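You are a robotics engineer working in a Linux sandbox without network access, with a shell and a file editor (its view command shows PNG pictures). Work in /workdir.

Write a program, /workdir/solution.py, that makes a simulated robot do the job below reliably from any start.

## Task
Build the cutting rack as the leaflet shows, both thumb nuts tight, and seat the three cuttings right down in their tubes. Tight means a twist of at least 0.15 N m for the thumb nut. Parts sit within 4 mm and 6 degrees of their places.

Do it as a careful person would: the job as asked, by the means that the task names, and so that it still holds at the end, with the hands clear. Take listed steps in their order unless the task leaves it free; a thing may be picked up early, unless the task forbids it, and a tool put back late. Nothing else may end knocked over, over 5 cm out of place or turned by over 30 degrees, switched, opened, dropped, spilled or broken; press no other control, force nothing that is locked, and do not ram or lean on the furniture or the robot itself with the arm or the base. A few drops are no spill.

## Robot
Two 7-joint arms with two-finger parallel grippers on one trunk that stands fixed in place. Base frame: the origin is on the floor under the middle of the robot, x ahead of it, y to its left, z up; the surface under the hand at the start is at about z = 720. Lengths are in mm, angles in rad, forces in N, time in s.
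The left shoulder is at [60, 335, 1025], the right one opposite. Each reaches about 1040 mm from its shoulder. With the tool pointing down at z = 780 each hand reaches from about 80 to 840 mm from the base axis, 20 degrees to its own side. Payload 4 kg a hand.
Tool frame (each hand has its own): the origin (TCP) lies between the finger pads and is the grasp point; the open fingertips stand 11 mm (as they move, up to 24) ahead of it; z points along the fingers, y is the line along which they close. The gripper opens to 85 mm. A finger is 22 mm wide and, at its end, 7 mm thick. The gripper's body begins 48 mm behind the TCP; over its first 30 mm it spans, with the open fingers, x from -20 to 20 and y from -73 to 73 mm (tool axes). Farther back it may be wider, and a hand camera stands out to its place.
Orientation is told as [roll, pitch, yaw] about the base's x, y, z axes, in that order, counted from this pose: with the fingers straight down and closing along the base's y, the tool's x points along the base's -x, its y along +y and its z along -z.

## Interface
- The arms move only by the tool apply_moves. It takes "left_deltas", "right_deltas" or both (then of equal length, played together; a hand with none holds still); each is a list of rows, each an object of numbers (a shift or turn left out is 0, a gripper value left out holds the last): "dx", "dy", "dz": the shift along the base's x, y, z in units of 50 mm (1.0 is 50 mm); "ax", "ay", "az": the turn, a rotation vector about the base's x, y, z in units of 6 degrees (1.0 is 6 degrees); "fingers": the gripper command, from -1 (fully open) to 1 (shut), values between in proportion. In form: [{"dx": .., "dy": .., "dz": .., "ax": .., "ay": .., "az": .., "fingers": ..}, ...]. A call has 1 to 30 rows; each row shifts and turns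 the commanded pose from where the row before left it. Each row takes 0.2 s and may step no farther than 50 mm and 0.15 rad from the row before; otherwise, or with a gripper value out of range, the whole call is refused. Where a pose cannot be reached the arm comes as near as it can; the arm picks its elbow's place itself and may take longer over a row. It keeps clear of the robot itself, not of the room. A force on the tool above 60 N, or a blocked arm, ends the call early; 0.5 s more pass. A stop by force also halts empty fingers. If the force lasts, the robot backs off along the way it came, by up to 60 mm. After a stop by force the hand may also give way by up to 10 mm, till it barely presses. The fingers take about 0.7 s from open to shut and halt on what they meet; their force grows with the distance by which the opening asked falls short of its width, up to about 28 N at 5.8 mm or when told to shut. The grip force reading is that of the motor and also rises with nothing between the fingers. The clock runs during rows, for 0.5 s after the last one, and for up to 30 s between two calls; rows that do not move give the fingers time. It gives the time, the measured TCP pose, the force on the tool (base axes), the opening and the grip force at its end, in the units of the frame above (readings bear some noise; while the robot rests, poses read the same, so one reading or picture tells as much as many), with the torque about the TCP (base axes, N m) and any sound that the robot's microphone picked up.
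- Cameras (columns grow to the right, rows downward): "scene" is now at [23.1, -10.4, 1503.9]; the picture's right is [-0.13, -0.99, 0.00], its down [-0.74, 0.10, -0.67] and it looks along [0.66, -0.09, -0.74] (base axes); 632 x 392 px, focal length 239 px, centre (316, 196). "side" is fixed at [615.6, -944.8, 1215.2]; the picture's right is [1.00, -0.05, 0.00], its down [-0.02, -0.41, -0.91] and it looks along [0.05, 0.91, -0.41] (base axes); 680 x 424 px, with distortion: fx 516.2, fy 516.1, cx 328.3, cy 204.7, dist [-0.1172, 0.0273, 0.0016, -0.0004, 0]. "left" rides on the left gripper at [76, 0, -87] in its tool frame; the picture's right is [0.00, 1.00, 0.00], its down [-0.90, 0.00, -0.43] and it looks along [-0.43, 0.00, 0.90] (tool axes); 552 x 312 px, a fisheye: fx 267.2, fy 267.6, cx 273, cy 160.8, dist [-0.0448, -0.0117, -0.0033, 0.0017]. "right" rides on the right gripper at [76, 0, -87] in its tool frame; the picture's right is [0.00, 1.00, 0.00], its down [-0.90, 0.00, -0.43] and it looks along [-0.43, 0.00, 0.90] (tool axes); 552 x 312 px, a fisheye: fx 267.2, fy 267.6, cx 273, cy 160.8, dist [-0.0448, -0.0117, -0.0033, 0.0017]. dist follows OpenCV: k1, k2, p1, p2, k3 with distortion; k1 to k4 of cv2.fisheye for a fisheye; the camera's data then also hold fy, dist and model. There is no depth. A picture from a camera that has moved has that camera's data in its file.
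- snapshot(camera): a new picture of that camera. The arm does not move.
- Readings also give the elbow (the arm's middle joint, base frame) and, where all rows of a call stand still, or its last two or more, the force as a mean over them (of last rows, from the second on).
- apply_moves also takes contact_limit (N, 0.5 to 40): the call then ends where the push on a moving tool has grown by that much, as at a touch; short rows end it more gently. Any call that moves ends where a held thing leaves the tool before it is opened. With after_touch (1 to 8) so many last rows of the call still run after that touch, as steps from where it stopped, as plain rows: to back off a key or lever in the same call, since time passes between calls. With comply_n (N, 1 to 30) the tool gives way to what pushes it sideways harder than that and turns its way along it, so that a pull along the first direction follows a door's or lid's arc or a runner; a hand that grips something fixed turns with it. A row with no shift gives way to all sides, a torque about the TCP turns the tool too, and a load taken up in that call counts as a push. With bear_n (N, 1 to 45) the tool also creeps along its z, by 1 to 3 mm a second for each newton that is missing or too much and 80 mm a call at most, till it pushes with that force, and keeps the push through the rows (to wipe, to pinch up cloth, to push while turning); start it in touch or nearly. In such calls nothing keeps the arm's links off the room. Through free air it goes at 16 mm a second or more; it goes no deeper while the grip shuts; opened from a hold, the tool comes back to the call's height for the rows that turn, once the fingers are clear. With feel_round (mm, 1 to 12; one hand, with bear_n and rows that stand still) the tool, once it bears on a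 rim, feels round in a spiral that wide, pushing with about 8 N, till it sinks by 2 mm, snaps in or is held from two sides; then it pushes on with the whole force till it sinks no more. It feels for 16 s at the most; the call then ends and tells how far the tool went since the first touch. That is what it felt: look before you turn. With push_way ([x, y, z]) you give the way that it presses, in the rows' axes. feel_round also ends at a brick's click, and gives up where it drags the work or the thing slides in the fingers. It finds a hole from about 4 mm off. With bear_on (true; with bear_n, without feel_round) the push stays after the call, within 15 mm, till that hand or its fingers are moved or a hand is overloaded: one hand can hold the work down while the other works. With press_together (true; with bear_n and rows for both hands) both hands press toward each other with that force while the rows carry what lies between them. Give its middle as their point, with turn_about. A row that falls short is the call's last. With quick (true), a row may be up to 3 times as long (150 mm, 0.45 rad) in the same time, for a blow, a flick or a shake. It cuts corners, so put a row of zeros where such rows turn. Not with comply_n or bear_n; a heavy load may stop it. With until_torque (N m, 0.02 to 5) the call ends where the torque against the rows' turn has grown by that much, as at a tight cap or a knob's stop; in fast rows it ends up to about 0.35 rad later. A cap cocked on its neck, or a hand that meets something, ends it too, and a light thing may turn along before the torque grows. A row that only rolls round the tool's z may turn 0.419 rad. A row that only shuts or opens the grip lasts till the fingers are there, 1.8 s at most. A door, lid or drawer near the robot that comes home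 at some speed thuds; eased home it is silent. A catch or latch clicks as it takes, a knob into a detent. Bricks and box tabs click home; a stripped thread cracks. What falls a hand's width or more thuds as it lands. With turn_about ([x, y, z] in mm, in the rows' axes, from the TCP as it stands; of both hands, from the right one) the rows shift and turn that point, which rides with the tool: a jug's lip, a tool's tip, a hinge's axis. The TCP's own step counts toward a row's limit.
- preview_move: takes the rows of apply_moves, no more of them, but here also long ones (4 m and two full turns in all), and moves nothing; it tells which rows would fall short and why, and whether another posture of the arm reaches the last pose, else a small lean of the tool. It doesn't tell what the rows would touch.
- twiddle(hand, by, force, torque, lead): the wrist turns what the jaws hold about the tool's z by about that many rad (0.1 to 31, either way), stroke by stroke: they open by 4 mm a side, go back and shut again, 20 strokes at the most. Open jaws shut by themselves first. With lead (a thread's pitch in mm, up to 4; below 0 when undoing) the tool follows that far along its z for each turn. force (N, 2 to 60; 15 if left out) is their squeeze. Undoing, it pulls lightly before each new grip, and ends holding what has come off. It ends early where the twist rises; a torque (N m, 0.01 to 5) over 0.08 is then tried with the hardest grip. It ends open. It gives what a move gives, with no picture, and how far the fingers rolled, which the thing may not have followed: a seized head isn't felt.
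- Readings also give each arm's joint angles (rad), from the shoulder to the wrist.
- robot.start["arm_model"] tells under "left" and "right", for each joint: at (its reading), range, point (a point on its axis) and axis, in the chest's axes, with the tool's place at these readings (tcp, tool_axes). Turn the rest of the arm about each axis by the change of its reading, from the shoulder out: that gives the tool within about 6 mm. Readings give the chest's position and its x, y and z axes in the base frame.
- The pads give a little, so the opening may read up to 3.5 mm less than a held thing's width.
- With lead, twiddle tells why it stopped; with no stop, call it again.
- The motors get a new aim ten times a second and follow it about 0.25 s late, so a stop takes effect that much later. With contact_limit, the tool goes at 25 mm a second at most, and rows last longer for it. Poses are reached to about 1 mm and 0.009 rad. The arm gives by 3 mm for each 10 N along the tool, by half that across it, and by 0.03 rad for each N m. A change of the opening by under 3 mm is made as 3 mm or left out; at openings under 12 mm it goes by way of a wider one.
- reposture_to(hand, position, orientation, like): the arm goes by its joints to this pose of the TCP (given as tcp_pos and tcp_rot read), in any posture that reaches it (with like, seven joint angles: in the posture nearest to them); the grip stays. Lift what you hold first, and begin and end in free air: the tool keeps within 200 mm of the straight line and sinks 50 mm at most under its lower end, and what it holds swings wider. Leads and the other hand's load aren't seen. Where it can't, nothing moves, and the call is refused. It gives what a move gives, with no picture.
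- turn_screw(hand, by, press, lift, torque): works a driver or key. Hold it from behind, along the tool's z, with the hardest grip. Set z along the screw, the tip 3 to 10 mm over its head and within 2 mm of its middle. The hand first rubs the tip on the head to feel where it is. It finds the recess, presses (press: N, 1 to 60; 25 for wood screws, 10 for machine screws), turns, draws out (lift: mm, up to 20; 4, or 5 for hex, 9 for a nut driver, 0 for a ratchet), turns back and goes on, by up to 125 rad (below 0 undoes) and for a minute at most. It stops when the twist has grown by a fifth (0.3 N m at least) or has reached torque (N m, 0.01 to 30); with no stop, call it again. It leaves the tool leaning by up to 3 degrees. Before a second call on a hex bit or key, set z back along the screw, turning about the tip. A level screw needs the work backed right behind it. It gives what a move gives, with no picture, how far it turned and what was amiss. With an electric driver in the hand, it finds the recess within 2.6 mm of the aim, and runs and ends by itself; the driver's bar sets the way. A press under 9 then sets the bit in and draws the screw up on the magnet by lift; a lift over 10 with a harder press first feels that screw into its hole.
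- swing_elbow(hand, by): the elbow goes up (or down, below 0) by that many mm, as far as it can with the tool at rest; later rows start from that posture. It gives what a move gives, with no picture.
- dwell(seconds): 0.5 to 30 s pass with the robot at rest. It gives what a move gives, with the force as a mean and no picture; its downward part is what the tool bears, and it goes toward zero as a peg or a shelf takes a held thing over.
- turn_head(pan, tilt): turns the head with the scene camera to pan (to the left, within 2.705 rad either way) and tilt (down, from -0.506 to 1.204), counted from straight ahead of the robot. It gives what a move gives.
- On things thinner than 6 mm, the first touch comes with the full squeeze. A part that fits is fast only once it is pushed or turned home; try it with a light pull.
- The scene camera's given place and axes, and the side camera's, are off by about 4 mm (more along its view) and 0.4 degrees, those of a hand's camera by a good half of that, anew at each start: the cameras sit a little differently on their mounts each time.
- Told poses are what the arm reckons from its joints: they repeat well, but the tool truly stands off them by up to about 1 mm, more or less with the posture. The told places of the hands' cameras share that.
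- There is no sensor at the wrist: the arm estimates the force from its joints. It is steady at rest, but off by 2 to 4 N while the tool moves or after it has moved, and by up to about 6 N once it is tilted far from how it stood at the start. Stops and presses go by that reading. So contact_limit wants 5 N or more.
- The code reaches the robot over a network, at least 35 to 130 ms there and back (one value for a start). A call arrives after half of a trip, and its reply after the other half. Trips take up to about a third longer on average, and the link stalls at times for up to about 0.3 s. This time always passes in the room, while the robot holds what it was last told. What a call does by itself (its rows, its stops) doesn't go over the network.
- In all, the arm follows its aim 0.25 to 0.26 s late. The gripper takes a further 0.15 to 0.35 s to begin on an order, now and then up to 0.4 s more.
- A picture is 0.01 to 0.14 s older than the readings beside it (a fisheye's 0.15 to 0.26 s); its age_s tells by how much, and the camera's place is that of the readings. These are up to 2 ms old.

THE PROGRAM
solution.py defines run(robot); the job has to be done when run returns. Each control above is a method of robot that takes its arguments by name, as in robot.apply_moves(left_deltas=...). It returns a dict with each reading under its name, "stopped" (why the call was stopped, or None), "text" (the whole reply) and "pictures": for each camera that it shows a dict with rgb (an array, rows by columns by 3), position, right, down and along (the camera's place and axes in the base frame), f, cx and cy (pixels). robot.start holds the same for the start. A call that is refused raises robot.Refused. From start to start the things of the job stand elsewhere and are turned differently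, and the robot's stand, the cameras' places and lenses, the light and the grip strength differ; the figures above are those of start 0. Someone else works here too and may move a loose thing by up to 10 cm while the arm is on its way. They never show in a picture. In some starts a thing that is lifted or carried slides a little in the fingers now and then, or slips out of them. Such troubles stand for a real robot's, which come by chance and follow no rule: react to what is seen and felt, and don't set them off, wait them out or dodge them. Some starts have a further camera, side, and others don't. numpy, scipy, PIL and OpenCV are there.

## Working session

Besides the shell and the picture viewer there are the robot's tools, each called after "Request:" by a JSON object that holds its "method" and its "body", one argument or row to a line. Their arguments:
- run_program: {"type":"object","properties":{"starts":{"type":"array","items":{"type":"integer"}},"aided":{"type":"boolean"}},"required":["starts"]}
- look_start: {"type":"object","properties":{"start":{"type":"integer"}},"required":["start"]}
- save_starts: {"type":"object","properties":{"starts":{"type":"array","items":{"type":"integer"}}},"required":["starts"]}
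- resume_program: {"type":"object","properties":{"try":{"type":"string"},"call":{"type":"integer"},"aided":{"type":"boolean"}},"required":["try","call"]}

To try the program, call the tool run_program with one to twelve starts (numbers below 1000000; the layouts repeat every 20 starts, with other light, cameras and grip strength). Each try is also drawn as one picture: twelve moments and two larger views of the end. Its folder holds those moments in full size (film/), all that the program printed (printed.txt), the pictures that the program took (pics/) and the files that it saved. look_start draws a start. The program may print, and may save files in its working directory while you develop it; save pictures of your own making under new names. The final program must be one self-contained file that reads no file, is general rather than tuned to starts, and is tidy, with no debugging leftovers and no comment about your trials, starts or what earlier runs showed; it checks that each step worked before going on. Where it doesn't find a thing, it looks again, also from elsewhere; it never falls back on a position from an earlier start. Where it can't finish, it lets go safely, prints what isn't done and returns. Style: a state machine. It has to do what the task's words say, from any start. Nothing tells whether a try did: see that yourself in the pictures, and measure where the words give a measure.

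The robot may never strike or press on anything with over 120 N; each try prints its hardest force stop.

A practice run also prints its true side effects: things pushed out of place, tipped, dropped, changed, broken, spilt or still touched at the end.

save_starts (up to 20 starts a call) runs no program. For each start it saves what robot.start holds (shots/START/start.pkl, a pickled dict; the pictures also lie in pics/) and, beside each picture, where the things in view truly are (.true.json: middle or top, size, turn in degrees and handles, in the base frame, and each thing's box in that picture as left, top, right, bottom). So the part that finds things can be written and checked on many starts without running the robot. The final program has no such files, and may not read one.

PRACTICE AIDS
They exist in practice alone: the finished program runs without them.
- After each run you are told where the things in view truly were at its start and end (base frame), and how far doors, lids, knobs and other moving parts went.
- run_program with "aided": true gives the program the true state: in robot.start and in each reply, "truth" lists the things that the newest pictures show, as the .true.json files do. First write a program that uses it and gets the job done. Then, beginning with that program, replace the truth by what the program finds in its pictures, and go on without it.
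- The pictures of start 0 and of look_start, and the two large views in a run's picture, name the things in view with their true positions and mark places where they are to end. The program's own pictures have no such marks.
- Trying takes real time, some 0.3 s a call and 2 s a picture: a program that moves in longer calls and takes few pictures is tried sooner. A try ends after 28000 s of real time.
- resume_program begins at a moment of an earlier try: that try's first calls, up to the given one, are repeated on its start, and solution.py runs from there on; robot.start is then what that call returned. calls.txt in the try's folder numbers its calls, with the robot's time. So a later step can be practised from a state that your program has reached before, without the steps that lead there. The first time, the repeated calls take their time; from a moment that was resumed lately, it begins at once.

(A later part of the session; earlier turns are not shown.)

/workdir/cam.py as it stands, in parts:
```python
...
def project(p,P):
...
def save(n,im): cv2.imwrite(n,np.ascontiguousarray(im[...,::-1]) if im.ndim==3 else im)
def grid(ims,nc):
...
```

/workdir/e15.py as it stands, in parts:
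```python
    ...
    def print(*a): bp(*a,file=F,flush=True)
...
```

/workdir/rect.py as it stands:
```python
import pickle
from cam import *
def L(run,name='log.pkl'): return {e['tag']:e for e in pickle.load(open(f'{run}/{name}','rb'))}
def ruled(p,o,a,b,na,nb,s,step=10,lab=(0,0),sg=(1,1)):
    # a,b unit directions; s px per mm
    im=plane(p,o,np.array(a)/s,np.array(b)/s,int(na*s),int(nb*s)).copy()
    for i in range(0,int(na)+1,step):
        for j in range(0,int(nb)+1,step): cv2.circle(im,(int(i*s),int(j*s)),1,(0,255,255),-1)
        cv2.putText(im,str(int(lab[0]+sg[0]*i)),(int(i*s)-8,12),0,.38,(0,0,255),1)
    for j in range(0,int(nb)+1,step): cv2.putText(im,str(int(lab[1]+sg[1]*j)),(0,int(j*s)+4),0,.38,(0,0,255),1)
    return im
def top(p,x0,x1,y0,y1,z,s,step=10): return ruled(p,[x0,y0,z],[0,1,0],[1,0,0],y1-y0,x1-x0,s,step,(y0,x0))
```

Request:
{"method": "run_program", "body": {
  "starts": [4,5,6,7,8,9,10,11,12,13,14,15],
  "aided": true
}}

```text
start 4: the program ran to its end; ended at 283 s after 224 calls; force stops 0; side effects: none; picture: runs/017_start4/film.png
truly, at the start (base frame, mm): rack upright middle [703.0, 235.0, 777.0], turned -90.0 degrees; rack upright middle [703.0, 160.0, 777.0], turned -90.0 degrees; tube rail middle [848.0, -75.0, 749.0], turned -90.0 degrees; rooting tube middle [698.0, -290.0, 778.0], turned -90.0 degrees; rooting tube middle [698.0, -359.0, 778.0], turned -90.0 degrees; rooting tube middle [698.0, -428.0, 778.0], turned -90.0 degrees; ivy cutting middle [612.0, -363.0, 779.0], turned -90.0 degrees; nerve plant cutting middle [613.0, -432.0, 775.0], turned -90.0 degrees; peperomia cutting middle [615.0, -296.0, 780.0], turned -90.0 degrees; thumb nut middle [608.0, 235.0, 739.0], turned -90.0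 degrees; thumb nut middle [608.0, 160.0, 739.0], turned -90.0 degrees; cutting rack base middle [718.0, -75.0, 742.0], turned -90.0 degrees; cutting rack board middle [728.0, -75.0, 749.0], turned -90.0 degrees
truly, at the end (base frame, mm): rack upright middle [718.0, 15.0, 783.0], turned -90.0 degrees; rack upright middle [718.0, -164.0, 783.0], turned -90.0 degrees; tube rail middle [718.0, -74.0, 815.0], turned -90.0 degrees; rooting tube middle [717.0, -29.0, 793.0], turned -91.0 degrees; rooting tube middle [718.0, -75.0, 793.0], turned -87.0 degrees; rooting tube middle [811.0, -137.0, 744.0], turned -8.0 degrees; ivy cutting middle [717.0, -27.0, 839.0], turned -93.0 degrees; nerve plant cutting middle [718.0, -74.0, 835.0], turned -95.0 degrees; peperomia cutting middle [719.0, -122.0, 816.0], turned -97.0 degrees; thumb nut middle [718.0, -164.0, 833.0], turned -146.0 degrees; thumb nut middle [718.0, 15.0, 833.0], turned -90.0 degrees; cutting rack base middle [718.0, -75.0, 742.0], turned -90.0 degrees; cutting rack board middle [728.0, -75.0, 749.0], turned -90.0 degrees

start 5: the program crashed; ended at 105 s after 81 calls; force stops 0; side effects: cuttings nut1 is still touched; picture: runs/017_start5/film.png
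truly, at the start (base frame, mm): rack upright middle [703.0, 235.0, 777.0], turned -90.0 degrees; rack upright middle [703.0, 160.0, 777.0], turned -90.0 degrees; tube rail middle [848.0, -75.0, 749.0], turned -90.0 degrees; rooting tube middle [698.0, -290.0, 778.0], turned -90.0 degrees; rooting tube middle [698.0, -359.0, 778.0], turned -90.0 degrees; rooting tube middle [698.0, -428.0, 778.0], turned -90.0 degrees; ivy cutting middle [612.0, -363.0, 779.0], turned -90.0 degrees; nerve plant cutting middle [613.0, -432.0, 775.0], turned -90.0 degrees; peperomia cutting middle [615.0, -296.0, 780.0], turned -90.0 degrees; thumb nut middle [608.0, 235.0, 739.0], turned -90.0 degrees; thumb nut middle [608.0, 160.0, 739.0], turned -90.0 degrees
truly, at the end (base frame, mm): rack upright middle [718.0, 15.0, 783.0], turned -90.0 degrees; rack upright middle [718.0, -165.0, 783.0], turned -90.0 degrees; tube rail middle [722.0, -75.0, 829.0], turned -90.0 degrees; rooting tube middle [698.0, -290.0, 778.0], turned -90.0 degrees; rooting tube middle [698.0, -359.0, 778.0], turned -90.0 degrees; rooting tube middle [698.0, -428.0, 778.0], turned -90.0 degrees; ivy cutting middle [612.0, -363.0, 779.0], turned -90.0 degrees; nerve plant cutting middle [613.0, -432.0, 775.0], turned -90.0 degrees; peperomia cutting middle [615.0, -296.0, 780.0], turned -90.0 degrees; thumb nut middle [608.0, 235.0, 739.0], turned -90.0 degrees; thumb nut middle [640.0, 30.0, 752.0], turned -90.0 degrees; cutting rack base middle [718.0, -76.0, 742.0], turned -90.0 degrees; cutting rack board middle [728.0, -75.0, 749.0], turned -90.0 degrees
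Traceback (most recent call last):
  File "solution.py", line 106, in run
    job('nut0','left','nut',[608,160,739],E(-.1,-.04),[-1.5,.5,21],42,115,[718,15,833] if ok else [640,30,739],12,[0,0,40],wopen=34)
    ~~~^^^^^^^^^^^^^^^^^^^^^^^^^^^^^^^^^^^^^^^^^^^^^^^^^^^^^^^^^^^^^^^^^^^^^^^^^^^^^^^^^^^^^^^^^^^^^^^^^^^^^^^^^^^^^^^^^^^^^^^^^^^^^
  File "solution.py", line 88, in job
    if np.linalg.norm(d)>.9: x.rel(h,d)
                             ~~~~~^^^^^
  File "solution.py", line 37, in rel
    return s.call('apply_moves',**{h+'_deltas':rows},**kw)
           ~~~~~~^^^^^^^^^^^^^^^^^^^^^^^^^^^^^^^^^^^^^^^^^
  File "solution.py", line 21, in call
    o=getattr(s.r,name)(**kw); s.last={**s.last,**o}; s.o=o
Refused: row 1 steps farther than a row can; nothing moved

start 6: the program crashed; ended at 84 s after 75 calls; force stops 0; side effects: cuttings nut1 is still touched; picture: runs/017_start6/film.png
truly, at the start (base frame, mm): rack upright middle [703.0, 235.0, 777.0], turned -90.0 degrees; rack upright middle [703.0, 160.0, 777.0], turned -90.0 degrees; tube rail middle [848.0, -75.0, 749.0], turned -90.0 degrees; rooting tube middle [698.0, -290.0, 778.0], turned -90.0 degrees; rooting tube middle [698.0, -359.0, 778.0], turned -90.0 degrees; rooting tube middle [698.0, -428.0, 778.0], turned -90.0 degrees; ivy cutting middle [612.0, -363.0, 779.0], turned -90.0 degrees; nerve plant cutting middle [613.0, -432.0, 775.0], turned -90.0 degrees; peperomia cutting middle [615.0, -296.0, 780.0], turned -90.0 degrees; thumb nut middle [608.0, 235.0, 739.0], turned -90.0 degrees; thumb nut middle [608.0, 160.0, 739.0], turned -90.0 degrees; cutting rack base middle [718.0, -75.0, 742.0], turned -90.0 degrees; cutting rack board middle [728.0, -75.0, 749.0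], turned -90.0 degrees
truly, at the end (base frame, mm): rack upright middle [718.0, 14.0, 783.0], turned -90.0 degrees; rack upright middle [718.0, -165.0, 783.0], turned -90.0 degrees; tube rail middle [893.0, -73.0, 736.0], turned -90.0 degrees; rooting tube middle [698.0, -290.0, 778.0], turned -90.0 degrees; rooting tube middle [698.0, -359.0, 778.0], turned -90.0 degrees; rooting tube middle [698.0, -428.0, 778.0], turned -90.0 degrees; ivy cutting middle [612.0, -363.0, 779.0], turned -90.0 degrees; nerve plant cutting middle [613.0, -432.0, 775.0], turned -90.0 degrees; peperomia cutting middle [615.0, -296.0, 780.0], turned -90.0 degrees; thumb nut middle [608.0, 235.0, 739.0], turned -90.0 degrees; thumb nut middle [641.0, 30.0, 752.0], turned -90.0 degrees; cutting rack base middle [718.0, -75.0, 742.0], turned -90.0 degrees; cutting rack board middle [728.0, -75.0, 749.0], turned -90.0 degrees
Traceback (most recent call last):
  File "solution.py", line 106, in run
    job('nut0','left','nut',[608,160,739],E(-.1,-.04),[-1.5,.5,21],42,115,[718,15,833] if ok else [640,30,739],12,[0,0,40],wopen=34)
    ~~~^^^^^^^^^^^^^^^^^^^^^^^^^^^^^^^^^^^^^^^^^^^^^^^^^^^^^^^^^^^^^^^^^^^^^^^^^^^^^^^^^^^^^^^^^^^^^^^^^^^^^^^^^^^^^^^^^^^^^^^^^^^^^
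  File "solution.py", line 88, in job
    if np.linalg.norm(d)>.9: x.rel(h,d)
                             ~~~~~^^^^^
  File "solution.py", line 37, in rel
    return s.call('apply_moves',**{h+'_deltas':rows},**kw)
           ~~~~~~^^^^^^^^^^^^^^^^^^^^^^^^^^^^^^^^^^^^^^^^^
  File "solution.py", line 21, in call
    o=getattr(s.r,name)(**kw); s.last={**s.last,**o}; s.o=o
Refused: row 1 steps farther than a row can; nothing moved

start 7: the program ran to its end; ended at 287 s after 234 calls; force stops 0; side effects: none; picture: runs/017_start7/film.png
truly, at the start (base frame, mm): rack upright middle [703.0, 235.0, 777.0], turned -90.0 degrees; rack upright middle [703.0, 160.0, 777.0], turned -90.0 degrees; tube rail middle [848.0, -75.0, 749.0], turned -90.0 degrees; rooting tube middle [698.0, -290.0, 778.0], turned -90.0 degrees; rooting tube middle [698.0, -359.0, 778.0], turned -90.0 degrees; rooting tube middle [698.0, -428.0, 778.0], turned -90.0 degrees; ivy cutting middle [612.0, -362.0, 779.0], turned -90.0 degrees; nerve plant cutting middle [613.0, -432.0, 775.0], turned -90.0 degrees; peperomia cutting middle [615.0, -295.0, 780.0], turned -90.0 degrees; thumb nut middle [608.0, 235.0, 739.0], turned -90.0 degrees; thumb nut middle [608.0, 160.0, 739.0], turned -90.0 degrees; plant guide card middle [525.0, -881.0, 829.0], turned -158.0 degrees; clip jar lid middle [475.0, -965.0, 879.0], turned to 220.0 degrees (shut 0.0, open 220.0); plastic beaker middle [379.0, -944.0, 801.0], turned -180.0 degrees; marble pebble middle [320.0, -953.0, 768.0], turned 7.0 degrees; plant guide card middle [107.0, -883.0, 829.0], turned -174.0 degrees
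truly, at the end (base frame, mm): rack upright middle [718.0, 16.0, 783.0], turned -90.0 degrees; rack upright middle [719.0, -164.0, 783.0], turned -90.0 degrees; tube rail middle [719.0, -75.0, 815.0], turned -90.0 degrees; rooting tube middle [718.0, -28.0, 793.0], turned -90.0 degrees; rooting tube middle [846.0, -26.0, 744.0], turned 94.0 degrees; rooting tube middle [795.0, -7.0, 753.0], turned -35.0 degrees; ivy cutting middle [717.0, -27.0, 839.0], turned -91.0 degrees; nerve plant cutting middle [718.0, -73.0, 794.0], turned -97.0 degrees; peperomia cutting middle [522.0, -141.0, 735.0], turned 98.0 degrees; thumb nut middle [719.0, -164.0, 833.0], turned -100.0 degrees; thumb nut middle [718.0, 16.0, 833.0], turned -90.0 degrees; cutting rack base middle [719.0, -74.0, 742.0], turned -90.0 degrees; cutting rack board middle [728.0, -75.0, 749.0], turned -90.0 degrees
truly, parts that move: clip jar lid turns from 0 (shut) to 220 (open) degrees: 220 at the start, 220 to 220 on the way, 220 at the end

start 8: the program ran to its end; ended at 284 s after 227 calls; force stops 0; side effects: none; picture: runs/017_start8/film.png
truly, at the start (base frame, mm): rack upright middle [703.0, 235.0, 777.0], turned -90.0 degrees; rack upright middle [703.0, 160.0, 777.0], turned -90.0 degrees; tube rail middle [848.0, -75.0, 749.0], turned -90.0 degrees; rooting tube middle [698.0, -290.0, 778.0], turned -90.0 degrees; rooting tube middle [698.0, -359.0, 778.0], turned -90.0 degrees; rooting tube middle [698.0, -428.0, 778.0], turned -90.0 degrees; ivy cutting middle [612.0, -362.0, 779.0], turned -90.0 degrees; nerve plant cutting middle [613.0, -432.0, 775.0], turned -90.0 degrees; peperomia cutting middle [615.0, -295.0, 780.0], turned -90.0 degrees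; thumb nut middle [608.0, 235.0, 739.0], turned -90.0 degrees; thumb nut middle [608.0, 160.0, 739.0], turned -90.0 degrees; plant guide card middle [525.0, -881.0, 829.0], turned -158.0 degrees; plastic beaker middle [379.0, -944.0, 801.0], turned -180.0 degrees; clip jar lid middle [475.0, -965.0, 879.0], turned to 220.0 degrees (shut 0.0, open 220.0); marble pebble middle [320.0, -953.0, 768.0], turned 7.0 degrees; plant guide card middle [107.0, -883.0, 829.0], turned -174.0 degrees
truly, at the end (base frame, mm): rack upright middle [718.0, 16.0, 783.0], turned -90.0 degrees; rack upright middle [718.0, -164.0, 783.0], turned -90.0 degrees; tube rail middle [719.0, -74.0, 815.0], turned -90.0 degrees; rooting tube middle [718.0, -28.0, 793.0], turned -89.0 degrees; rooting tube middle [1063.0, -61.0, 732.0], turned 6.0 degrees; rooting tube middle [810.0, -136.0, 744.0], turned -2.0 degrees; ivy cutting middle [717.0, -27.0, 839.0], turned -91.0 degrees; nerve plant cutting middle [718.0, -73.0, 794.0], turned -98.0 degrees; peperomia cutting middle [861.0, -125.0, 748.0], turned 166.0 degrees; thumb nut middle [718.0, -164.0, 833.0], turned -139.0 degrees; thumb nut middle [718.0, 16.0, 833.0], turned -90.0 degrees; cutting rack base middle [718.0, -74.0, 742.0], turned -90.0 degrees; cutting rack board middle [728.0, -75.0, 749.0], turned -90.0 degrees
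truly, parts that move: clip jar lid turns from 0 (shut) to 220 (open) degrees: 220 at the start, 220 to 220 on the way, 220 at the end

start 9: the program crashed; ended at 62 s after 60 calls; force stops 0; side effects: cuttings nut1 is still touched; picture: runs/017_start9/film.png
truly, at the start (base frame, mm): rack upright middle [703.0, 235.0, 777.0], turned -90.0 degrees; rack upright middle [703.0, 160.0, 777.0], turned -90.0 degrees; tube rail middle [848.0, -75.0, 749.0], turned -90.0 degrees; rooting tube middle [698.0, -290.0, 778.0], turned -90.0 degrees; rooting tube middle [698.0, -359.0, 778.0], turned -90.0 degrees; rooting tube middle [698.0, -428.0, 778.0], turned -90.0 degrees; ivy cutting middle [612.0, -362.0, 779.0], turned -90.0 degrees; nerve plant cutting middle [613.0, -432.0, 775.0], turned -90.0 degrees; peperomia cutting middle [615.0, -295.0, 780.0], turned -90.0 degrees; thumb nut middle [608.0, 235.0, 739.0], turned -90.0 degrees; thumb nut middle [608.0, 160.0, 739.0], turned -90.0 degrees; cutting rack base middle [718.0, -75.0, 742.0], turned -90.0 degrees; cutting rack board middle [728.0, -75.0, 749.0], turned -90.0 degrees
truly, at the end (base frame, mm): rack upright middle [639.0, 194.0, 739.0], turned 158.0 degrees; rack upright middle [718.0, -165.0, 783.0], turned -90.0 degrees; tube rail middle [848.0, -75.0, 749.0], turned -90.0 degrees; rooting tube middle [698.0, -290.0, 778.0], turned -90.0 degrees; rooting tube middle [698.0, -359.0, 778.0], turned -90.0 degrees; rooting tube middle [698.0, -428.0, 778.0], turned -90.0 degrees; ivy cutting middle [612.0, -362.0, 779.0], turned -90.0 degrees; nerve plant cutting middle [613.0, -432.0, 775.0], turned -90.0 degrees; peperomia cutting middle [615.0, -295.0, 780.0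], turned -90.0 degrees; thumb nut middle [608.0, 235.0, 739.0], turned -90.0 degrees; thumb nut middle [640.0, 29.0, 751.0], turned -95.0 degrees; cutting rack base middle [718.0, -75.0, 742.0], turned -90.0 degrees; cutting rack board middle [728.0, -75.0, 749.0], turned -90.0 degrees; dish garden board middle [898.0, -75.0, 478.0], turned -90.0 degrees; filter cartridge middle [783.0, 140.0, 396.0], turned -90.0 degrees
Traceback (most recent call last):
  File "solution.py", line 106, in run
    job('nut0','left','nut',[608,160,739],E(-.1,-.04),[-1.5,.5,21],42,115,[718,15,833] if ok else [640,30,739],12,[0,0,40],wopen=34)
    ~~~^^^^^^^^^^^^^^^^^^^^^^^^^^^^^^^^^^^^^^^^^^^^^^^^^^^^^^^^^^^^^^^^^^^^^^^^^^^^^^^^^^^^^^^^^^^^^^^^^^^^^^^^^^^^^^^^^^^^^^^^^^^^^
  File "solution.py", line 88, in job
    if np.linalg.norm(d)>.9: x.rel(h,d)
                             ~~~~~^^^^^
  File "solution.py", line 37, in rel
    return s.call('apply_moves',**{h+'_deltas':rows},**kw)
           ~~~~~~^^^^^^^^^^^^^^^^^^^^^^^^^^^^^^^^^^^^^^^^^
  File "solution.py", line 21, in call
    o=getattr(s.r,name)(**kw); s.last={**s.last,**o}; s.o=o
Refused: row 1 steps farther than a row can; nothing moved

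start 10: the program ran to its end; ended at 311 s after 226 calls; force stops 0; side effects: none; picture: runs/017_start10/film.png
truly, at the start (base frame, mm): rack upright middle [703.0, 235.0, 777.0], turned -90.0 degrees; rack upright middle [703.0, 160.0, 777.0], turned -90.0 degrees; tube rail middle [848.0, -75.0, 749.0], turned -90.0 degrees; rooting tube middle [698.0, -290.0, 778.0], turned -90.0 degrees; rooting tube middle [698.0, -359.0, 778.0], turned -90.0 degrees; rooting tube middle [698.0, -428.0, 778.0], turned -90.0 degrees; ivy cutting middle [612.0, -363.0, 779.0], turned -90.0 degrees; nerve plant cutting middle [613.0, -432.0, 775.0], turned -90.0 degrees; peperomia cutting middle [615.0, -296.0, 780.0], turned -90.0 degrees; thumb nut middle [608.0, 235.0, 739.0], turned -90.0 degrees; thumb nut middle [608.0, 160.0, 739.0], turned -90.0 degrees; cutting rack base middle [718.0, -75.0, 742.0], turned -90.0 degrees
truly, at the end (base frame, mm): rack upright middle [718.0, 15.0, 783.0], turned -90.0 degrees; rack upright middle [719.0, -164.0, 783.0], turned -90.0 degrees; tube rail middle [719.0, -74.0, 815.0], turned -89.0 degrees; rooting tube middle [718.0, -29.0, 793.0], turned -88.0 degrees; rooting tube middle [718.0, -75.0, 793.0], turned -86.0 degrees; rooting tube middle [718.0, -120.0, 793.0], turned -80.0 degrees; ivy cutting middle [717.0, -28.0, 839.0], turned -91.0 degrees; nerve plant cutting middle [718.0, -75.0, 835.0], turned -96.0 degrees; peperomia cutting middle [788.0, -137.0, 742.0], turned -8.0 degrees; thumb nut middle [719.0, -164.0, 833.0], turned -100.0 degrees; thumb nut middle [718.0, 15.0, 833.0], turned -90.0 degrees; cutting rack base middle [718.0, -75.0, 742.0], turned -90.0 degrees; cutting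 rack board middle [728.0, -75.0, 749.0], turned -90.0 degrees

start 11: the program ran to its end; ended at 290 s after 228 calls; force stops 0; side effects: none; picture: runs/017_start11/film.png
truly, at the start (base frame, mm): rack upright middle [703.0, 235.0, 777.0], turned -90.0 degrees; rack upright middle [703.0, 160.0, 777.0], turned -90.0 degrees; tube rail middle [848.0, -75.0, 749.0], turned -90.0 degrees; rooting tube middle [698.0, -290.0, 778.0], turned -90.0 degrees; rooting tube middle [698.0, -359.0, 778.0], turned -90.0 degrees; rooting tube middle [698.0, -428.0, 778.0], turned -90.0 degrees; ivy cutting middle [612.0, -362.0, 779.0], turned -90.0 degrees; nerve plant cutting middle [613.0, -432.0, 775.0], turned -90.0 degrees; peperomia cutting middle [615.0, -295.0, 780.0], turned -90.0 degrees; thumb nut middle [608.0, 235.0, 739.0], turned -90.0 degrees; thumb nut middle [608.0, 160.0, 739.0], turned -90.0 degrees; cutting rack base middle [718.0, -75.0, 742.0], turned -90.0 degrees; cutting rack board middle [728.0, -75.0, 749.0], turned -90.0 degrees
truly, at the end (base frame, mm): rack upright middle [719.0, 16.0, 783.0], turned -90.0 degrees; rack upright middle [718.0, -164.0, 783.0], turned -90.0 degrees; tube rail middle [718.0, -75.0, 815.0], turned -90.0 degrees; rooting tube middle [718.0, -28.0, 793.0], turned -84.0 degrees; rooting tube middle [718.0, -75.0, 793.0], turned -85.0 degrees; rooting tube middle [718.0, -120.0, 793.0], turned -77.0 degrees; ivy cutting middle [717.0, -27.0, 839.0], turned -91.0 degrees; nerve plant cutting middle [718.0, -74.0, 835.0], turned -96.0 degrees; peperomia cutting middle [782.0, -179.0, 742.0], turned 9.0 degrees; thumb nut middle [718.0, -164.0, 833.0], turned -112.0 degrees; thumb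 nut middle [719.0, 16.0, 833.0], turned -90.0 degrees; cutting rack base middle [718.0, -74.0, 742.0], turned -90.0 degrees; cutting rack board middle [728.0, -75.0, 749.0], turned -90.0 degrees

start 12: the program ran to its end; ended at 295 s after 247 calls; force stops 0; side effects: none; picture: runs/017_start12/film.png
truly, at the start (base frame, mm): rack upright middle [703.0, 235.0, 777.0], turned -90.0 degrees; rack upright middle [703.0, 160.0, 777.0], turned -90.0 degrees; tube rail middle [848.0, -75.0, 749.0], turned -90.0 degrees; rooting tube middle [698.0, -290.0, 778.0], turned -90.0 degrees; rooting tube middle [698.0, -359.0, 778.0], turned -90.0 degrees; rooting tube middle [698.0, -428.0, 778.0], turned -90.0 degrees; ivy cutting middle [612.0, -362.0, 779.0], turned -90.0 degrees; nerve plant cutting middle [613.0, -432.0, 775.0], turned -90.0 degrees; peperomia cutting middle [615.0, -295.0, 780.0], turned -90.0 degrees; thumb nut middle [608.0, 235.0, 739.0], turned -90.0 degrees; thumb nut middle [608.0, 160.0, 739.0], turned -90.0 degrees; cutting rack base middle [718.0, -75.0, 742.0], turned -90.0 degrees; cutting rack board middle [728.0, -75.0, 749.0], turned -90.0 degrees
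truly, at the end (base frame, mm): rack upright middle [718.0, 16.0, 783.0], turned -90.0 degrees; rack upright middle [719.0, -164.0, 783.0], turned -90.0 degrees; tube rail middle [718.0, -74.0, 815.0], turned -90.0 degrees; rooting tube middle [718.0, -28.0, 793.0], turned -89.0 degrees; rooting tube middle [717.0, -120.0, 793.0], turned -86.0 degrees; rooting tube middle [617.0, -263.0, 744.0], turned -78.0 degrees; ivy cutting middle [717.0, -27.0, 839.0], turned -93.0 degrees; nerve plant cutting middle [720.0, -73.0, 813.0], turned -108.0 degrees; peperomia cutting middle [789.0, -201.0, 742.0], turned -6.0 degrees; thumb nut middle [719.0, -164.0, 833.0], turned -100.0 degrees; thumb nut middle [718.0, 16.0, 833.0], turned -91.0 degrees; cutting rack base middle [718.0, -74.0, 742.0], turned -90.0 degrees; cutting rack board middle [728.0, -75.0, 749.0], turned -90.0 degrees

start 13: the program ran to its end; ended at 274 s after 228 calls; force stops 0; side effects: none; picture: runs/017_start13/film.png
truly, at the start (base frame, mm): rack upright middle [703.0, 235.0, 777.0], turned -90.0 degrees; rack upright middle [703.0, 160.0, 777.0], turned -90.0 degrees; tube rail middle [848.0, -75.0, 749.0], turned -90.0 degrees; rooting tube middle [698.0, -290.0, 778.0], turned -90.0 degrees; rooting tube middle [698.0, -359.0, 778.0], turned -90.0 degrees; rooting tube middle [698.0, -428.0, 778.0], turned -90.0 degrees; ivy cutting middle [612.0, -363.0, 779.0], turned -90.0 degrees; nerve plant cutting middle [613.0, -432.0, 775.0], turned -90.0 degrees; peperomia cutting middle [615.0, -296.0, 780.0], turned -90.0 degrees; thumb nut middle [608.0, 235.0, 739.0], turned -90.0 degrees; thumb nut middle [608.0, 160.0, 739.0], turned -90.0 degrees; cutting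 rack base middle [718.0, -75.0, 742.0], turned -90.0 degrees; cutting rack board middle [728.0, -75.0, 749.0], turned -90.0 degrees
truly, at the end (base frame, mm): rack upright middle [718.0, 15.0, 783.0], turned -90.0 degrees; rack upright middle [719.0, -165.0, 783.0], turned -90.0 degrees; tube rail middle [718.0, -75.0, 815.0], turned -90.0 degrees; rooting tube middle [718.0, -29.0, 793.0], turned -88.0 degrees; rooting tube middle [718.0, -75.0, 793.0], turned -88.0 degrees; rooting tube middle [710.0, -118.0, 832.0], turned -53.0 degrees; ivy cutting middle [717.0, -27.0, 839.0], turned -90.0 degrees; nerve plant cutting middle [718.0, -74.0, 835.0], turned -90.0 degrees; peperomia cutting middle [775.0, -152.0, 749.0], turned -132.0 degrees; thumb nut middle [719.0, -165.0, 833.0], turned -108.0 degrees; thumb nut middle [718.0, 15.0, 833.0], turned -90.0 degrees; cutting rack base middle [719.0, -75.0, 742.0], turned -90.0 degrees; cutting rack board middle [728.0, -75.0, 749.0], turned -90.0 degrees

start 14: the program ran to its end; ended at 266 s after 227 calls; force stops 0; side effects: none; picture: runs/017_start14/film.png
truly, at the start (base frame, mm): rack upright middle [703.0, 235.0, 777.0], turned -90.0 degrees; rack upright middle [703.0, 160.0, 777.0], turned -90.0 degrees; tube rail middle [848.0, -75.0, 749.0], turned -90.0 degrees; rooting tube middle [698.0, -290.0, 778.0], turned -90.0 degrees; rooting tube middle [698.0, -359.0, 778.0], turned -90.0 degrees; rooting tube middle [698.0, -428.0, 778.0], turned -90.0 degrees; ivy cutting middle [612.0, -362.0, 779.0], turned -90.0 degrees; nerve plant cutting middle [613.0, -432.0, 775.0], turned -90.0 degrees; peperomia cutting middle [615.0, -295.0, 780.0], turned -90.0 degrees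; thumb nut middle [608.0, 235.0, 739.0], turned -90.0 degrees; thumb nut middle [608.0, 160.0, 739.0], turned -90.0 degrees; cutting rack base middle [718.0, -75.0, 742.0], turned -90.0 degrees; cutting rack board middle [728.0, -75.0, 749.0], turned -90.0 degrees
truly, at the end (base frame, mm): rack upright middle [718.0, 16.0, 783.0], turned -90.0 degrees; rack upright middle [718.0, -164.0, 783.0], turned -90.0 degrees; tube rail middle [718.0, -74.0, 815.0], turned -90.0 degrees; rooting tube middle [718.0, -28.0, 793.0], turned -88.0 degrees; rooting tube middle [719.0, -74.0, 793.0], turned -79.0 degrees; rooting tube middle [717.0, -121.0, 793.0], turned -83.0 degrees; ivy cutting middle [717.0, -27.0, 839.0], turned -90.0 degrees; nerve plant cutting middle [718.0, -73.0, 835.0], turned -92.0 degrees; peperomia cutting middle [720.0, -120.0, 840.0], turned -70.0 degrees; thumb nut middle [718.0, -164.0, 833.0], turned -92.0 degrees; thumb nut middle [718.0, 16.0, 833.0], turned -91.0 degrees; cutting rack base middle [718.0, -74.0, 742.0], turned -90.0 degrees; cutting rack board middle [728.0, -75.0, 749.0], turned -90.0 degrees

start 15: the program ran to its end; ended at 307 s after 234 calls; force stops 0; side effects: none; picture: runs/017_start15/film.png
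truly, at the start (base frame, mm): rack upright middle [703.0, 235.0, 777.0], turned -90.0 degrees; rack upright middle [703.0, 160.0, 777.0], turned -90.0 degrees; tube rail middle [848.0, -75.0, 749.0], turned -90.0 degrees; rooting tube middle [698.0, -290.0, 778.0], turned -90.0 degrees; rooting tube middle [698.0, -359.0, 778.0], turned -90.0 degrees; rooting tube middle [698.0, -428.0, 778.0], turned -90.0 degrees; ivy cutting middle [612.0, -363.0, 779.0], turned -90.0 degrees; nerve plant cutting middle [613.0, -432.0, 775.0], turned -90.0 degrees; peperomia cutting middle [615.0, -296.0, 780.0], turned -90.0 degrees; thumb nut middle [608.0, 235.0, 739.0], turned -90.0 degrees; thumb nut middle [608.0, 160.0, 739.0], turned -90.0 degrees; cutting rack base middle [718.0, -75.0, 742.0], turned -90.0 degrees; cutting rack board middle [728.0, -75.0, 749.0], turned -90.0 degrees
truly, at the end (base frame, mm): rack upright middle [719.0, 15.0, 783.0], turned -90.0 degrees; rack upright middle [719.0, -165.0, 783.0], turned -90.0 degrees; tube rail middle [718.0, -75.0, 815.0], turned -90.0 degrees; rooting tube middle [718.0, -121.0, 793.0], turned -91.0 degrees; rooting tube middle [842.0, -64.0, 744.0], turned 16.0 degrees; rooting tube middle [637.0, -264.0, 744.0], turned -85.0 degrees; ivy cutting middle [715.0, -28.0, 817.0], turned -100.0 degrees; nerve plant cutting middle [718.0, -75.0, 794.0], turned -128.0 degrees; peperomia cutting middle [719.0, -122.0, 840.0], turned -96.0 degrees; thumb nut middle [719.0, -165.0, 833.0], turned -110.0 degrees; thumb nut middle [719.0, 15.0, 833.0], turned -89.0 degrees; cutting rack base middle [718.0, -75.0, 742.0], turned -90.0 degrees; cutting rack board middle [728.0, -75.0, 749.0], turned -90.0 degrees
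```

```bash
cd /workdir; cat > anom.py <<'EOF'
import sys,re,ast,numpy as np
for d in sys.argv[1:]:
    print('==',d); g=None
    for l in open(d+'/log.txt'):
        m=re.match(r'(\d+) (\w+) (\w+) w ([\d.]+) (\(.*?\)|None) ?(.*)',l)
        if not m:
            if l.startswith('    |'): print('      ',l.strip()[:110]) if '-v' in sys.argv else 0
            continue
        t,tag,ph,w,v,st=m.groups(); v=ast.literal_eval(v)
        if v is None: print('  ',t,tag,ph,w,None); continue
        c,o,yaw,tilt=v
        if ph=='far': f=c
        if ph in('near','at') and np.linalg.norm(np.array(c)-f)>2.5: print('  MOVED',t,tag,ph,f,c,yaw,tilt); f=c
        if ph=='grip': g=(np.array(o),yaw,tilt)
        if ph in('lift','hover'):
            if np.linalg.norm(np.array(o)-g[0])>2.2 or abs(tilt-g[2])>1 or abs(yaw-g[1])>3: print('  ',t,tag,ph,'w',w,c,np.round(o-g[0],1),'yaw',yaw-g[1],'tilt',g[2],'->',tilt)
            g=(np.array(o),yaw,tilt)
        if ph=='done' and tilt>3: print('  BAD',t,tag,ph,c,tilt)
EOF
python3 anom.py runs/017_start{4,5,6,7,8,9,10,11,12,13,14,15}
```

```text
== runs/017_start4
   145 tube0 hover w 23.9 [717.0, -29.0, 878.0] [-1.9 -0.2  0.4] yaw 1.0 tilt 0 -> 2
   168 tube1 hover w 24.5 [712.0, -77.0, 878.0] [-6.7 -2.3 -0.3] yaw 4.0 tilt 1 -> 10
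   195 tube2 hover w 24.5 [706.0, -131.0, 871.0] [-11.9 -10.   -5.4] yaw 10.0 tilt 1 -> 21
  BAD 281 peper done [719.0, -122.0, 816.0] 25
== runs/017_start5
   33 up0 hover w 14.0 [717.0, -165.0, 802.0] [ 0.  -0.8 -2.8] yaw 0.0 tilt 0 -> 2
   54 up1 hover w 14.0 [718.0, 16.0, 801.0] [-0.1  0.6 -3.6] yaw 0.0 tilt 0 -> 2
   79 rail lift w 10.5 [856.0, -75.0, 832.0] [-4.8 -0.2 -9.4] yaw 0.0 tilt 32 -> 66
   83 rail hover w 10.5 [729.0, -73.0, 831.0] [-2.1  0.3  4.1] yaw 0.0 tilt 66 -> 68
  BAD 88 rail done [722.0, -75.0, 829.0] 47
== runs/017_start6
   65 rail lift w 0.0 [893.0, -73.0, 736.0] [  21.4    2.1 -114.3] yaw 0.0 tilt 0 -> 35
== runs/017_start7
   73 rail lift w 0.0 [851.0, -78.0, 749.0] [   5.8   -2.7 -103.4] yaw -2.0 tilt 0 -> 0
   156 tube0 hover w 24.0 [715.0, -29.0, 877.0] [-3.3  0.   0.1] yaw 1.0 tilt 0 -> 4
   180 tube1 hover w 24.0 [707.0, -80.0, 873.0] [-11.1  -4.2  -3.8] yaw 12.0 tilt 0 -> 17
   200 tube2 hover w 24.0 [707.0, -125.0, 873.0] [-11.1  -4.7  -3.4] yaw 11.0 tilt 1 -> 18
  BAD 285 peper done [695.0, -124.0, 848.0] 37
== runs/017_start8
   148 tube0 hover w 23.9 [716.0, -29.0, 877.0] [-2.6 -0.4 -0.3] yaw 0.0 tilt 0 -> 4
   173 tube1 hover w 24.4 [710.0, -82.0, 872.0] [-8.3 -7.5 -5.1] yaw 10.0 tilt 0 -> 16
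   194 tube2 hover w 24.8 [708.0, -134.0, 872.0] [-10.  -13.4  -3.8] yaw 9.0 tilt 1 -> 23
  BAD 200 tube2 done [729.0, -83.0, 832.0] 90
  BAD 260 nerve done [712.0, -75.0, 825.0] 16
  BAD 282 peper done [861.0, -125.0, 748.0] 95
== runs/017_start9
   36 up1 hover w 0.0 [645.0, 162.0, 766.0] [-72.4 146.8 -39.7] yaw -6.0 tilt 0 -> 86
   62 nut0 hover w 23.9 [640.0, 29.0, 751.0] [-0.6 -0.4 -0.1] yaw -4.0 tilt 0 -> 1
== runs/017_start10
   166 tube0 hover w 24.1 [715.0, -30.0, 877.0] [-2.9 -1.   0.6] yaw 1.0 tilt 0 -> 4
   191 tube1 hover w 24.5 [709.0, -77.0, 878.0] [-8.  -2.2  0.6] yaw 5.0 tilt 0 -> 13
   217 tube2 hover w 23.8 [706.0, -122.0, 879.0] [-11.8  -1.2   0.3] yaw 9.0 tilt 0 -> 18
  BAD 310 peper done [788.0, -137.0, 742.0] 83
== runs/017_start11
   65 rail lift w 42.9 [846.0, -75.0, 853.0] [-0.6  0.2  0.8] yaw 0.0 tilt 0 -> 2
   141 tube0 hover w 23.5 [712.0, -30.0, 878.0] [-6.5 -0.3  1.2] yaw 7.0 tilt 0 -> 8
   167 tube1 hover w 24.1 [710.0, -76.0, 877.0] [-8.  -1.9  0.4] yaw 5.0 tilt 0 -> 12
   193 tube2 hover w 23.2 [706.0, -120.0, 876.0] [-12.8   0.5  -0.9] yaw 12.0 tilt 0 -> 18
  BAD 289 peper done [782.0, -179.0, 742.0] 83
== runs/017_start12
   109 nut1 lift w 0.0 [600.0, 236.0, 739.0] [  -8.6    0.2 -118.9] yaw 4.0 tilt 1 -> 0
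   142 tube0 hover w 24.0 [712.0, -29.0, 878.0] [-5.9 -0.4  0.9] yaw 1.0 tilt 0 -> 9
   167 tube1 hover w 24.5 [710.0, -77.0, 877.0] [-8.6 -2.3  0. ] yaw 4.0 tilt 0 -> 12
   188 tube2 lift w 24.0 [698.0, -428.0, 880.0] [-0.1 -0.2 -2.6] yaw 0.0 tilt 0 -> 0
   192 tube2 hover w 0.0 [718.0, -75.0, 793.0] [ -0.8  46.3 -80.7] yaw 4.0 tilt 0 -> 0
  BAD 272 nerve done [721.0, -73.0, 813.0] 17
  BAD 294 peper done [789.0, -201.0, 742.0] 83
== runs/017_start13
  MOVED 103 nut1 near [608.0, 235.0, 739.0] [646.0, 158.0, 739.0] -89.0 0
   138 tube0 hover w 23.9 [712.0, -30.0, 878.0] [-5.3 -1.5  0.7] yaw 2.0 tilt 0 -> 8
   165 tube1 hover w 23.9 [709.0, -76.0, 876.0] [-9.3 -2.1  0.4] yaw 3.0 tilt 0 -> 12
   190 tube2 hover w 0.0 [709.0, -116.0, 832.0] [ -8.6   5.4 -45. ] yaw 43.0 tilt 1 -> 90
  BAD 272 peper done [775.0, -152.0, 749.0] 100
== runs/017_start14
   127 tube0 hover w 24.0 [713.0, -30.0, 877.0] [-5.4 -0.6  0. ] yaw 2.0 tilt 0 -> 9
   151 tube1 hover w 23.5 [708.0, -78.0, 873.0] [-10.2  -2.5  -3.8] yaw 12.0 tilt 0 -> 16
   173 tube2 hover w 24.0 [708.0, -121.0, 878.0] [-10.   -0.1   1. ] yaw 7.0 tilt 0 -> 15
== runs/017_start15
   155 tube0 hover w 23.9 [715.0, -30.0, 877.0] [-1.9 -1.4 -0.3] yaw 0.0 tilt 1 -> 3
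   180 tube1 hover w 24.7 [710.0, -83.0, 874.0] [-7.4 -7.5 -2.5] yaw 9.0 tilt 0 -> 16
   202 tube2 hover w 0.0 [718.0, -29.0, 793.0] [  1.   92.7 -83.1] yaw -1.0 tilt 0 -> 0
  BAD 257 ivy done [715.0, -28.0, 817.0] 25
```

```bash
cd /workdir; for s in 5 6 7 11; do echo == $s; grep -E " rail " runs/017_start$s/log.txt | cut -c1-120 | head -7; done;  echo == 9; grep -E " up1 " runs/017_start9/log.txt | cut -c1-120; echo; grep -hE -A3 "nut. feel|up. feel" runs/017_start{4,7,8,10,11}/log.txt | cut -c1-200 | head -24; head -qn1 runs/017_start{4,5,7,10}/log.txt; grep -h "peper" runs/017_start{10,11}/log.txt | cut -c1-120
```

```text
== 5
72 rail far w 55.4 ([848.0, -75.0, 749.0], [20.5, 24.4, -102.4], -90.0, 0) 
73 rail near w 55.4 ([848.0, -75.0, 749.0], [20.6, 25.0, -62.3], -90.0, 0) 
75 rail at w 55.4 ([848.0, -75.0, 749.0], [4.7, 24.0, -15.3], -90.0, 0) 
77 rail grip w 15.2 ([869.0, -74.0, 752.0], [19.5, 25.0, -26.9], -90.0, 32) 
79 rail lift w 10.5 ([856.0, -75.0, 832.0], [14.7, 24.8, -36.3], -90.0, 66) 
83 rail hover w 10.5 ([729.0, -73.0, 831.0], [12.6, 25.1, -32.2], -90.0, 68) 
85 rail touch w 10.5 ([723.0, -75.0, 832.0], [13.0, 25.0, -31.0], -90.0, 67) stopped in row 3 (right hand): the force on
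== 6
57 rail far w 55.2 ([848.0, -75.0, 749.0], [20.0, 24.6, -102.4], -90.0, 0) 
58 rail near w 55.2 ([848.0, -75.0, 749.0], [21.2, 25.3, -62.3], -90.0, 0) 
61 rail at w 55.2 ([848.0, -75.0, 749.0], [5.1, 23.9, -14.7], -90.0, 0) 
63 rail grip w 0.0 ([874.0, -74.0, 749.0], [26.9, 24.2, -26.9], -90.0, 0) stopped in row 1 (right hand): the held thing 
65 rail lift w 0.0 ([893.0, -73.0, 736.0], [48.3, 26.3, -141.2], -90.0, 35) 
66 rail far w 55.6 ([893.0, -73.0, 736.0], [48.5, 26.2, -141.0], -90.0, 35) 
67 rail lost w 55.6 ([893.0, -73.0, 736.0], [48.7, 24.2, -142.0], -90.0, 35) 
== 7
66 rail far w 55.0 ([848.0, -75.0, 749.0], [20.4, 23.6, -101.7], -90.0, 0) 
67 rail near w 55.0 ([848.0, -75.0, 749.0], [20.2, 25.3, -63.0], -90.0, 0) 
69 rail at w 55.0 ([848.0, -75.0, 749.0], [5.4, 24.1, -14.3], -90.0, 0) 
71 rail grip w 43.2 ([847.0, -75.0, 749.0], [4.3, 24.5, -15.2], -90.0, 0) 
73 rail lift w 0.0 ([851.0, -78.0, 749.0], [10.1, 21.8, -118.6], -92.0, 0) 
74 rail far w 54.7 ([851.0, -78.0, 749.0], [19.9, 24.7, -102.9], -92.0, 0) 
75 rail near w 54.7 ([851.0, -78.0, 749.0], [20.4, 24.8, -61.3], -92.0, 0) 
== 11
58 rail far w 55.1 ([848.0, -75.0, 749.0], [20.1, 24.9, -102.3], -90.0, 0) 
59 rail near w 55.1 ([848.0, -75.0, 749.0], [19.9, 24.1, -62.8], -90.0, 0) 
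62 rail at w 55.1 ([848.0, -75.0, 749.0], [5.1, 24.4, -15.4], -90.0, 0) 
64 rail grip w 42.9 ([848.0, -75.0, 749.0], [5.1, 24.5, -15.6], -90.0, 0) 
65 rail lift w 42.9 ([846.0, -75.0, 853.0], [4.5, 24.7, -14.8], -90.0, 2) 
70 rail hover w 42.9 ([718.0, -75.0, 838.0], [5.1, 24.2, -15.5], -91.0, 3) 
73 rail touch w 42.9 ([718.0, -75.0, 816.0], [4.3, 24.6, -14.8], -90.0, 2) stopped in row 9 (right hand): the force on t
== 9
26 up1 far w 42.1 ([703.0, 235.0, 777.0], [27.9, -0.6, -102.7], -90.0, 0) 
27 up1 near w 42.1 ([703.0, 235.0, 777.0], [27.9, -0.1, -62.8], -90.0, 0) 
30 up1 at w 42.1 ([703.0, 235.0, 777.0], [5.3, 0.0, -18.0], -90.0, 0) 
31 up1 grip w 14.0 ([703.0, 235.0, 778.0], [5.4, 0.0, -16.9], -90.0, 0) 
32 up1 lift w 14.0 ([702.0, 235.0, 839.0], [5.0, -0.1, -18.0], -90.0, 0) 
36 up1 hover w 0.0 ([645.0, 162.0, 766.0], [-67.4, 146.7, -57.7], -96.0, 86) 
38 up1 far w 42.1 ([645.0, 162.0, 766.0], [28.9, -0.1, -102.5], -96.0, 86) 
39 up1 lost w 42.1 ([645.0, 162.0, 766.0], [30.1, 0.4, -150.9], -96.0, 86) 

148 nut1 feel w 23.0 ([719.0, -164.0, 834.0], [1.9, 2.5, -18.0], -88.0, 1) 
    | the right tool went since the first touch: [1.0, 0.7, -1.0]
150 nut1 done w 34.6 ([719.0, -166.0, 833.0], [9.4, 7.3, -52.8], -88.0, 0) 
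156 tube0 far w 38.5 ([698.0, -290.0, 778.0], [16.1, 0.1, -133.5], -90.0, 0) 
16.0 [-0.67, 0.641, -1.143, 1.461, 0.586, 1.412, 2.648] [248.0, -490.0, 1366.1]
16.1 [-0.665, 0.644, -1.141, 1.452, 0.586, 1.422, 2.651] [250.1, -489.9, 1365.1]
14.8 [-0.675, 0.651, -1.164, 1.457, 0.597, 1.422, 2.639] [250.0, -494.1, 1362.9]
15.5 [-0.67, 0.644, -1.143, 1.457, 0.581, 1.417, 2.656] [249.0, -491.1, 1365.0]
293 peper far w 39.6 ([615.0, -296.0, 780.0], [46.9, 0.1, -78.3], -90.0, 0) 
294 peper near w 39.6 ([615.0, -296.0, 780.0], [61.3, -1.8, -25.2], -90.0, 0) 
297 peper at w 39.6 ([615.0, -295.0, 780.0], [19.0, -0.8, -14.6], -89.0, 1) 
298 peper grip w 25.2 ([616.0, -295.0, 783.0], [20.1, -0.7, -11.5], -94.0, 7) 
300 peper lift w 25.2 ([615.0, -295.0, 893.0], [19.6, -0.8, -11.9], -94.0, 7) 
304 peper hover w 25.2 ([721.0, -122.0, 899.0], [19.9, -0.3, -11.7], -94.0, 7) 
307 peper touch w 25.2 ([720.0, -122.0, 885.0], [20.2, -0.9, -12.2], -94.0, 7) stopped in row 8 (right hand): the force 
310 peper done w 36.4 ([788.0, -137.0, 742.0], [130.4, -15.3, -164.4], -8.0, 83) 
272 peper far w 39.1 ([615.0, -295.0, 780.0], [49.8, -7.8, -71.7], -90.0, 0) 
273 peper near w 39.1 ([615.0, -295.0, 780.0], [60.7, -0.6, -25.3], -90.0, 0) 
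276 peper at w 39.1 ([616.0, -295.0, 780.0], [19.1, -1.3, -15.0], -78.0, 1) 
277 peper grip w 25.2 ([617.0, -294.0, 785.0], [20.2, -0.2, -10.0], -77.0, 9) 
279 peper lift w 24.9 ([616.0, -293.0, 895.0], [20.1, 0.4, -10.0], -77.0, 9) 
283 peper hover w 24.9 ([721.0, -121.0, 902.0], [19.8, -0.1, -10.3], -78.0, 9) 
286 peper touch w 24.9 ([721.0, -122.0, 885.0], [20.5, -0.2, -9.8], -77.0, 9) stopped in row 9 (right hand): the force o
289 peper done w 36.5 ([782.0, -179.0, 742.0], [123.6, -56.8, -162.7], 9.0, 83) 
```

```bash
cd /workdir; cat > f1.py <<'EOF'
from rect import *
from scipy.spatial.transform import Rotation as Rot
R0=np.diag([-1.,1,-1])
ims=[]
for run,tag in (('runs/017_start10','ovL'),('runs/017_start11','ovR'),('runs/017_start10','up0_0far'),('runs/017_start14','nut0_0far')):
    e=L(run)[tag]; p=e['pic']; h=e['cam']
    R=Rot.from_euler('xyz',e['st'][h+'_tcp_rot']).as_matrix()@R0; t=np.array(e['st'][h+'_tcp_pos'])
    print({k:v for k,v in p.items() if k!='rgb'}, (np.array(p['position'])-t)@R, np.array(p['along'])@R, e['st'][h+'_gripper_width'])
    s=4
    im=(255*(p['rgb'][160:312,100:450]/255.)**.55).astype(np.uint8)
    im=cv2.resize(im,None,fx=s,fy=s,interpolation=cv2.INTER_CUBIC)
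    w=e['st'][h+'_gripper_width']/2; z=11 if w>40 else 22
    for sg in(-1,1):
        for a,b in (((11,w,z),(11,w+7,z)),((11,w,z),(-11,w,z)),((-11,w,z),(-11,w,z-37)),((11,w+7,z),(11,w+7,z-37)),((11,w,z),(11,w,z-37))):
            P=np.linspace(a,b,12)*[1,sg,1]
            for u in project(p,P@R.T+t): cv2.circle(im,(int((u[0]-100+.5)*s),int((u[1]-160+.5)*s)),1,(0,255,0),-1)
    ims.append(im)
save('v/a.png',grid(ims[:3],1))
EOF
python3 f1.py
```

```text
{'position': array([ 484.6,  199.6, 1096.3]), 'right': array([ 2.e-04,  1.e+00, -3.e-04]), 'down': array([ 0.9028, -0.    ,  0.4302]), 'along': array([ 4.302e-01, -4.000e-04, -9.028e-01]), 'f': 267.2, 'cx': 273.0, 'cy': 160.8, 'fy': 267.6, 'dist': array([-0.0448, -0.0117, -0.0033,  0.0017]), 'model': 'fisheye', 'age_s': 0.242} [ 75.9  -0.3 -86.8] [-4.302e-01 -4.000e-04  9.028e-01] 85.3
{'position': array([ 484. , -329.8, 1097.5]), 'right': array([0.    , 1.    , 0.0014]), 'down': array([ 9.024e-01, -6.000e-04,  4.310e-01]), 'along': array([ 0.431 ,  0.0012, -0.9024]), 'f': 267.2, 'cx': 273.0, 'cy': 160.8, 'fy': 267.6, 'dist': array([-0.0448, -0.0117, -0.0033,  0.0017]), 'model': 'fisheye', 'age_s': 0.216} [ 76.4  -0.2 -87.9] [-0.431   0.0012  0.9024] 85.3
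{'position': array([564.7, 159.8, 914.6]), 'right': array([-0.0025,  1.    , -0.0044]), 'down': array([0.5466, 0.0051, 0.8373]), 'along': array([ 8.373e-01, -3.000e-04, -5.466e-01]), 'f': 267.2, 'cx': 273.0, 'cy': 160.8, 'fy': 267.6, 'dist': array([-0.0448, -0.0117, -0.0033,  0.0017]), 'model': 'fisheye', 'age_s': 0.225} [ 76.02252794   0.09024367 -86.58577886] [-0.42991414 -0.00177815  0.90278104] 42.1
{'position': array([522.6, 163.2, 918.4]), 'right': array([ 0.0029,  0.9992, -0.0401]), 'down': array([0.856 , 0.0183, 0.5168]), 'along': array([ 0.5171, -0.0358, -0.8552]), 'f': 267.2, 'cx': 273.0, 'cy': 160.8, 'fy': 267.6, 'dist': array([-0.0448, -0.0117, -0.0033,  0.0017]), 'model': 'fisheye', 'age_s': 0.229} [ 7.59095272e+01  1.24796845e-02 -8.64111308e+01] [-4.30871074e-01 -7.46912238e-04  9.02435953e-01] 42.1
```

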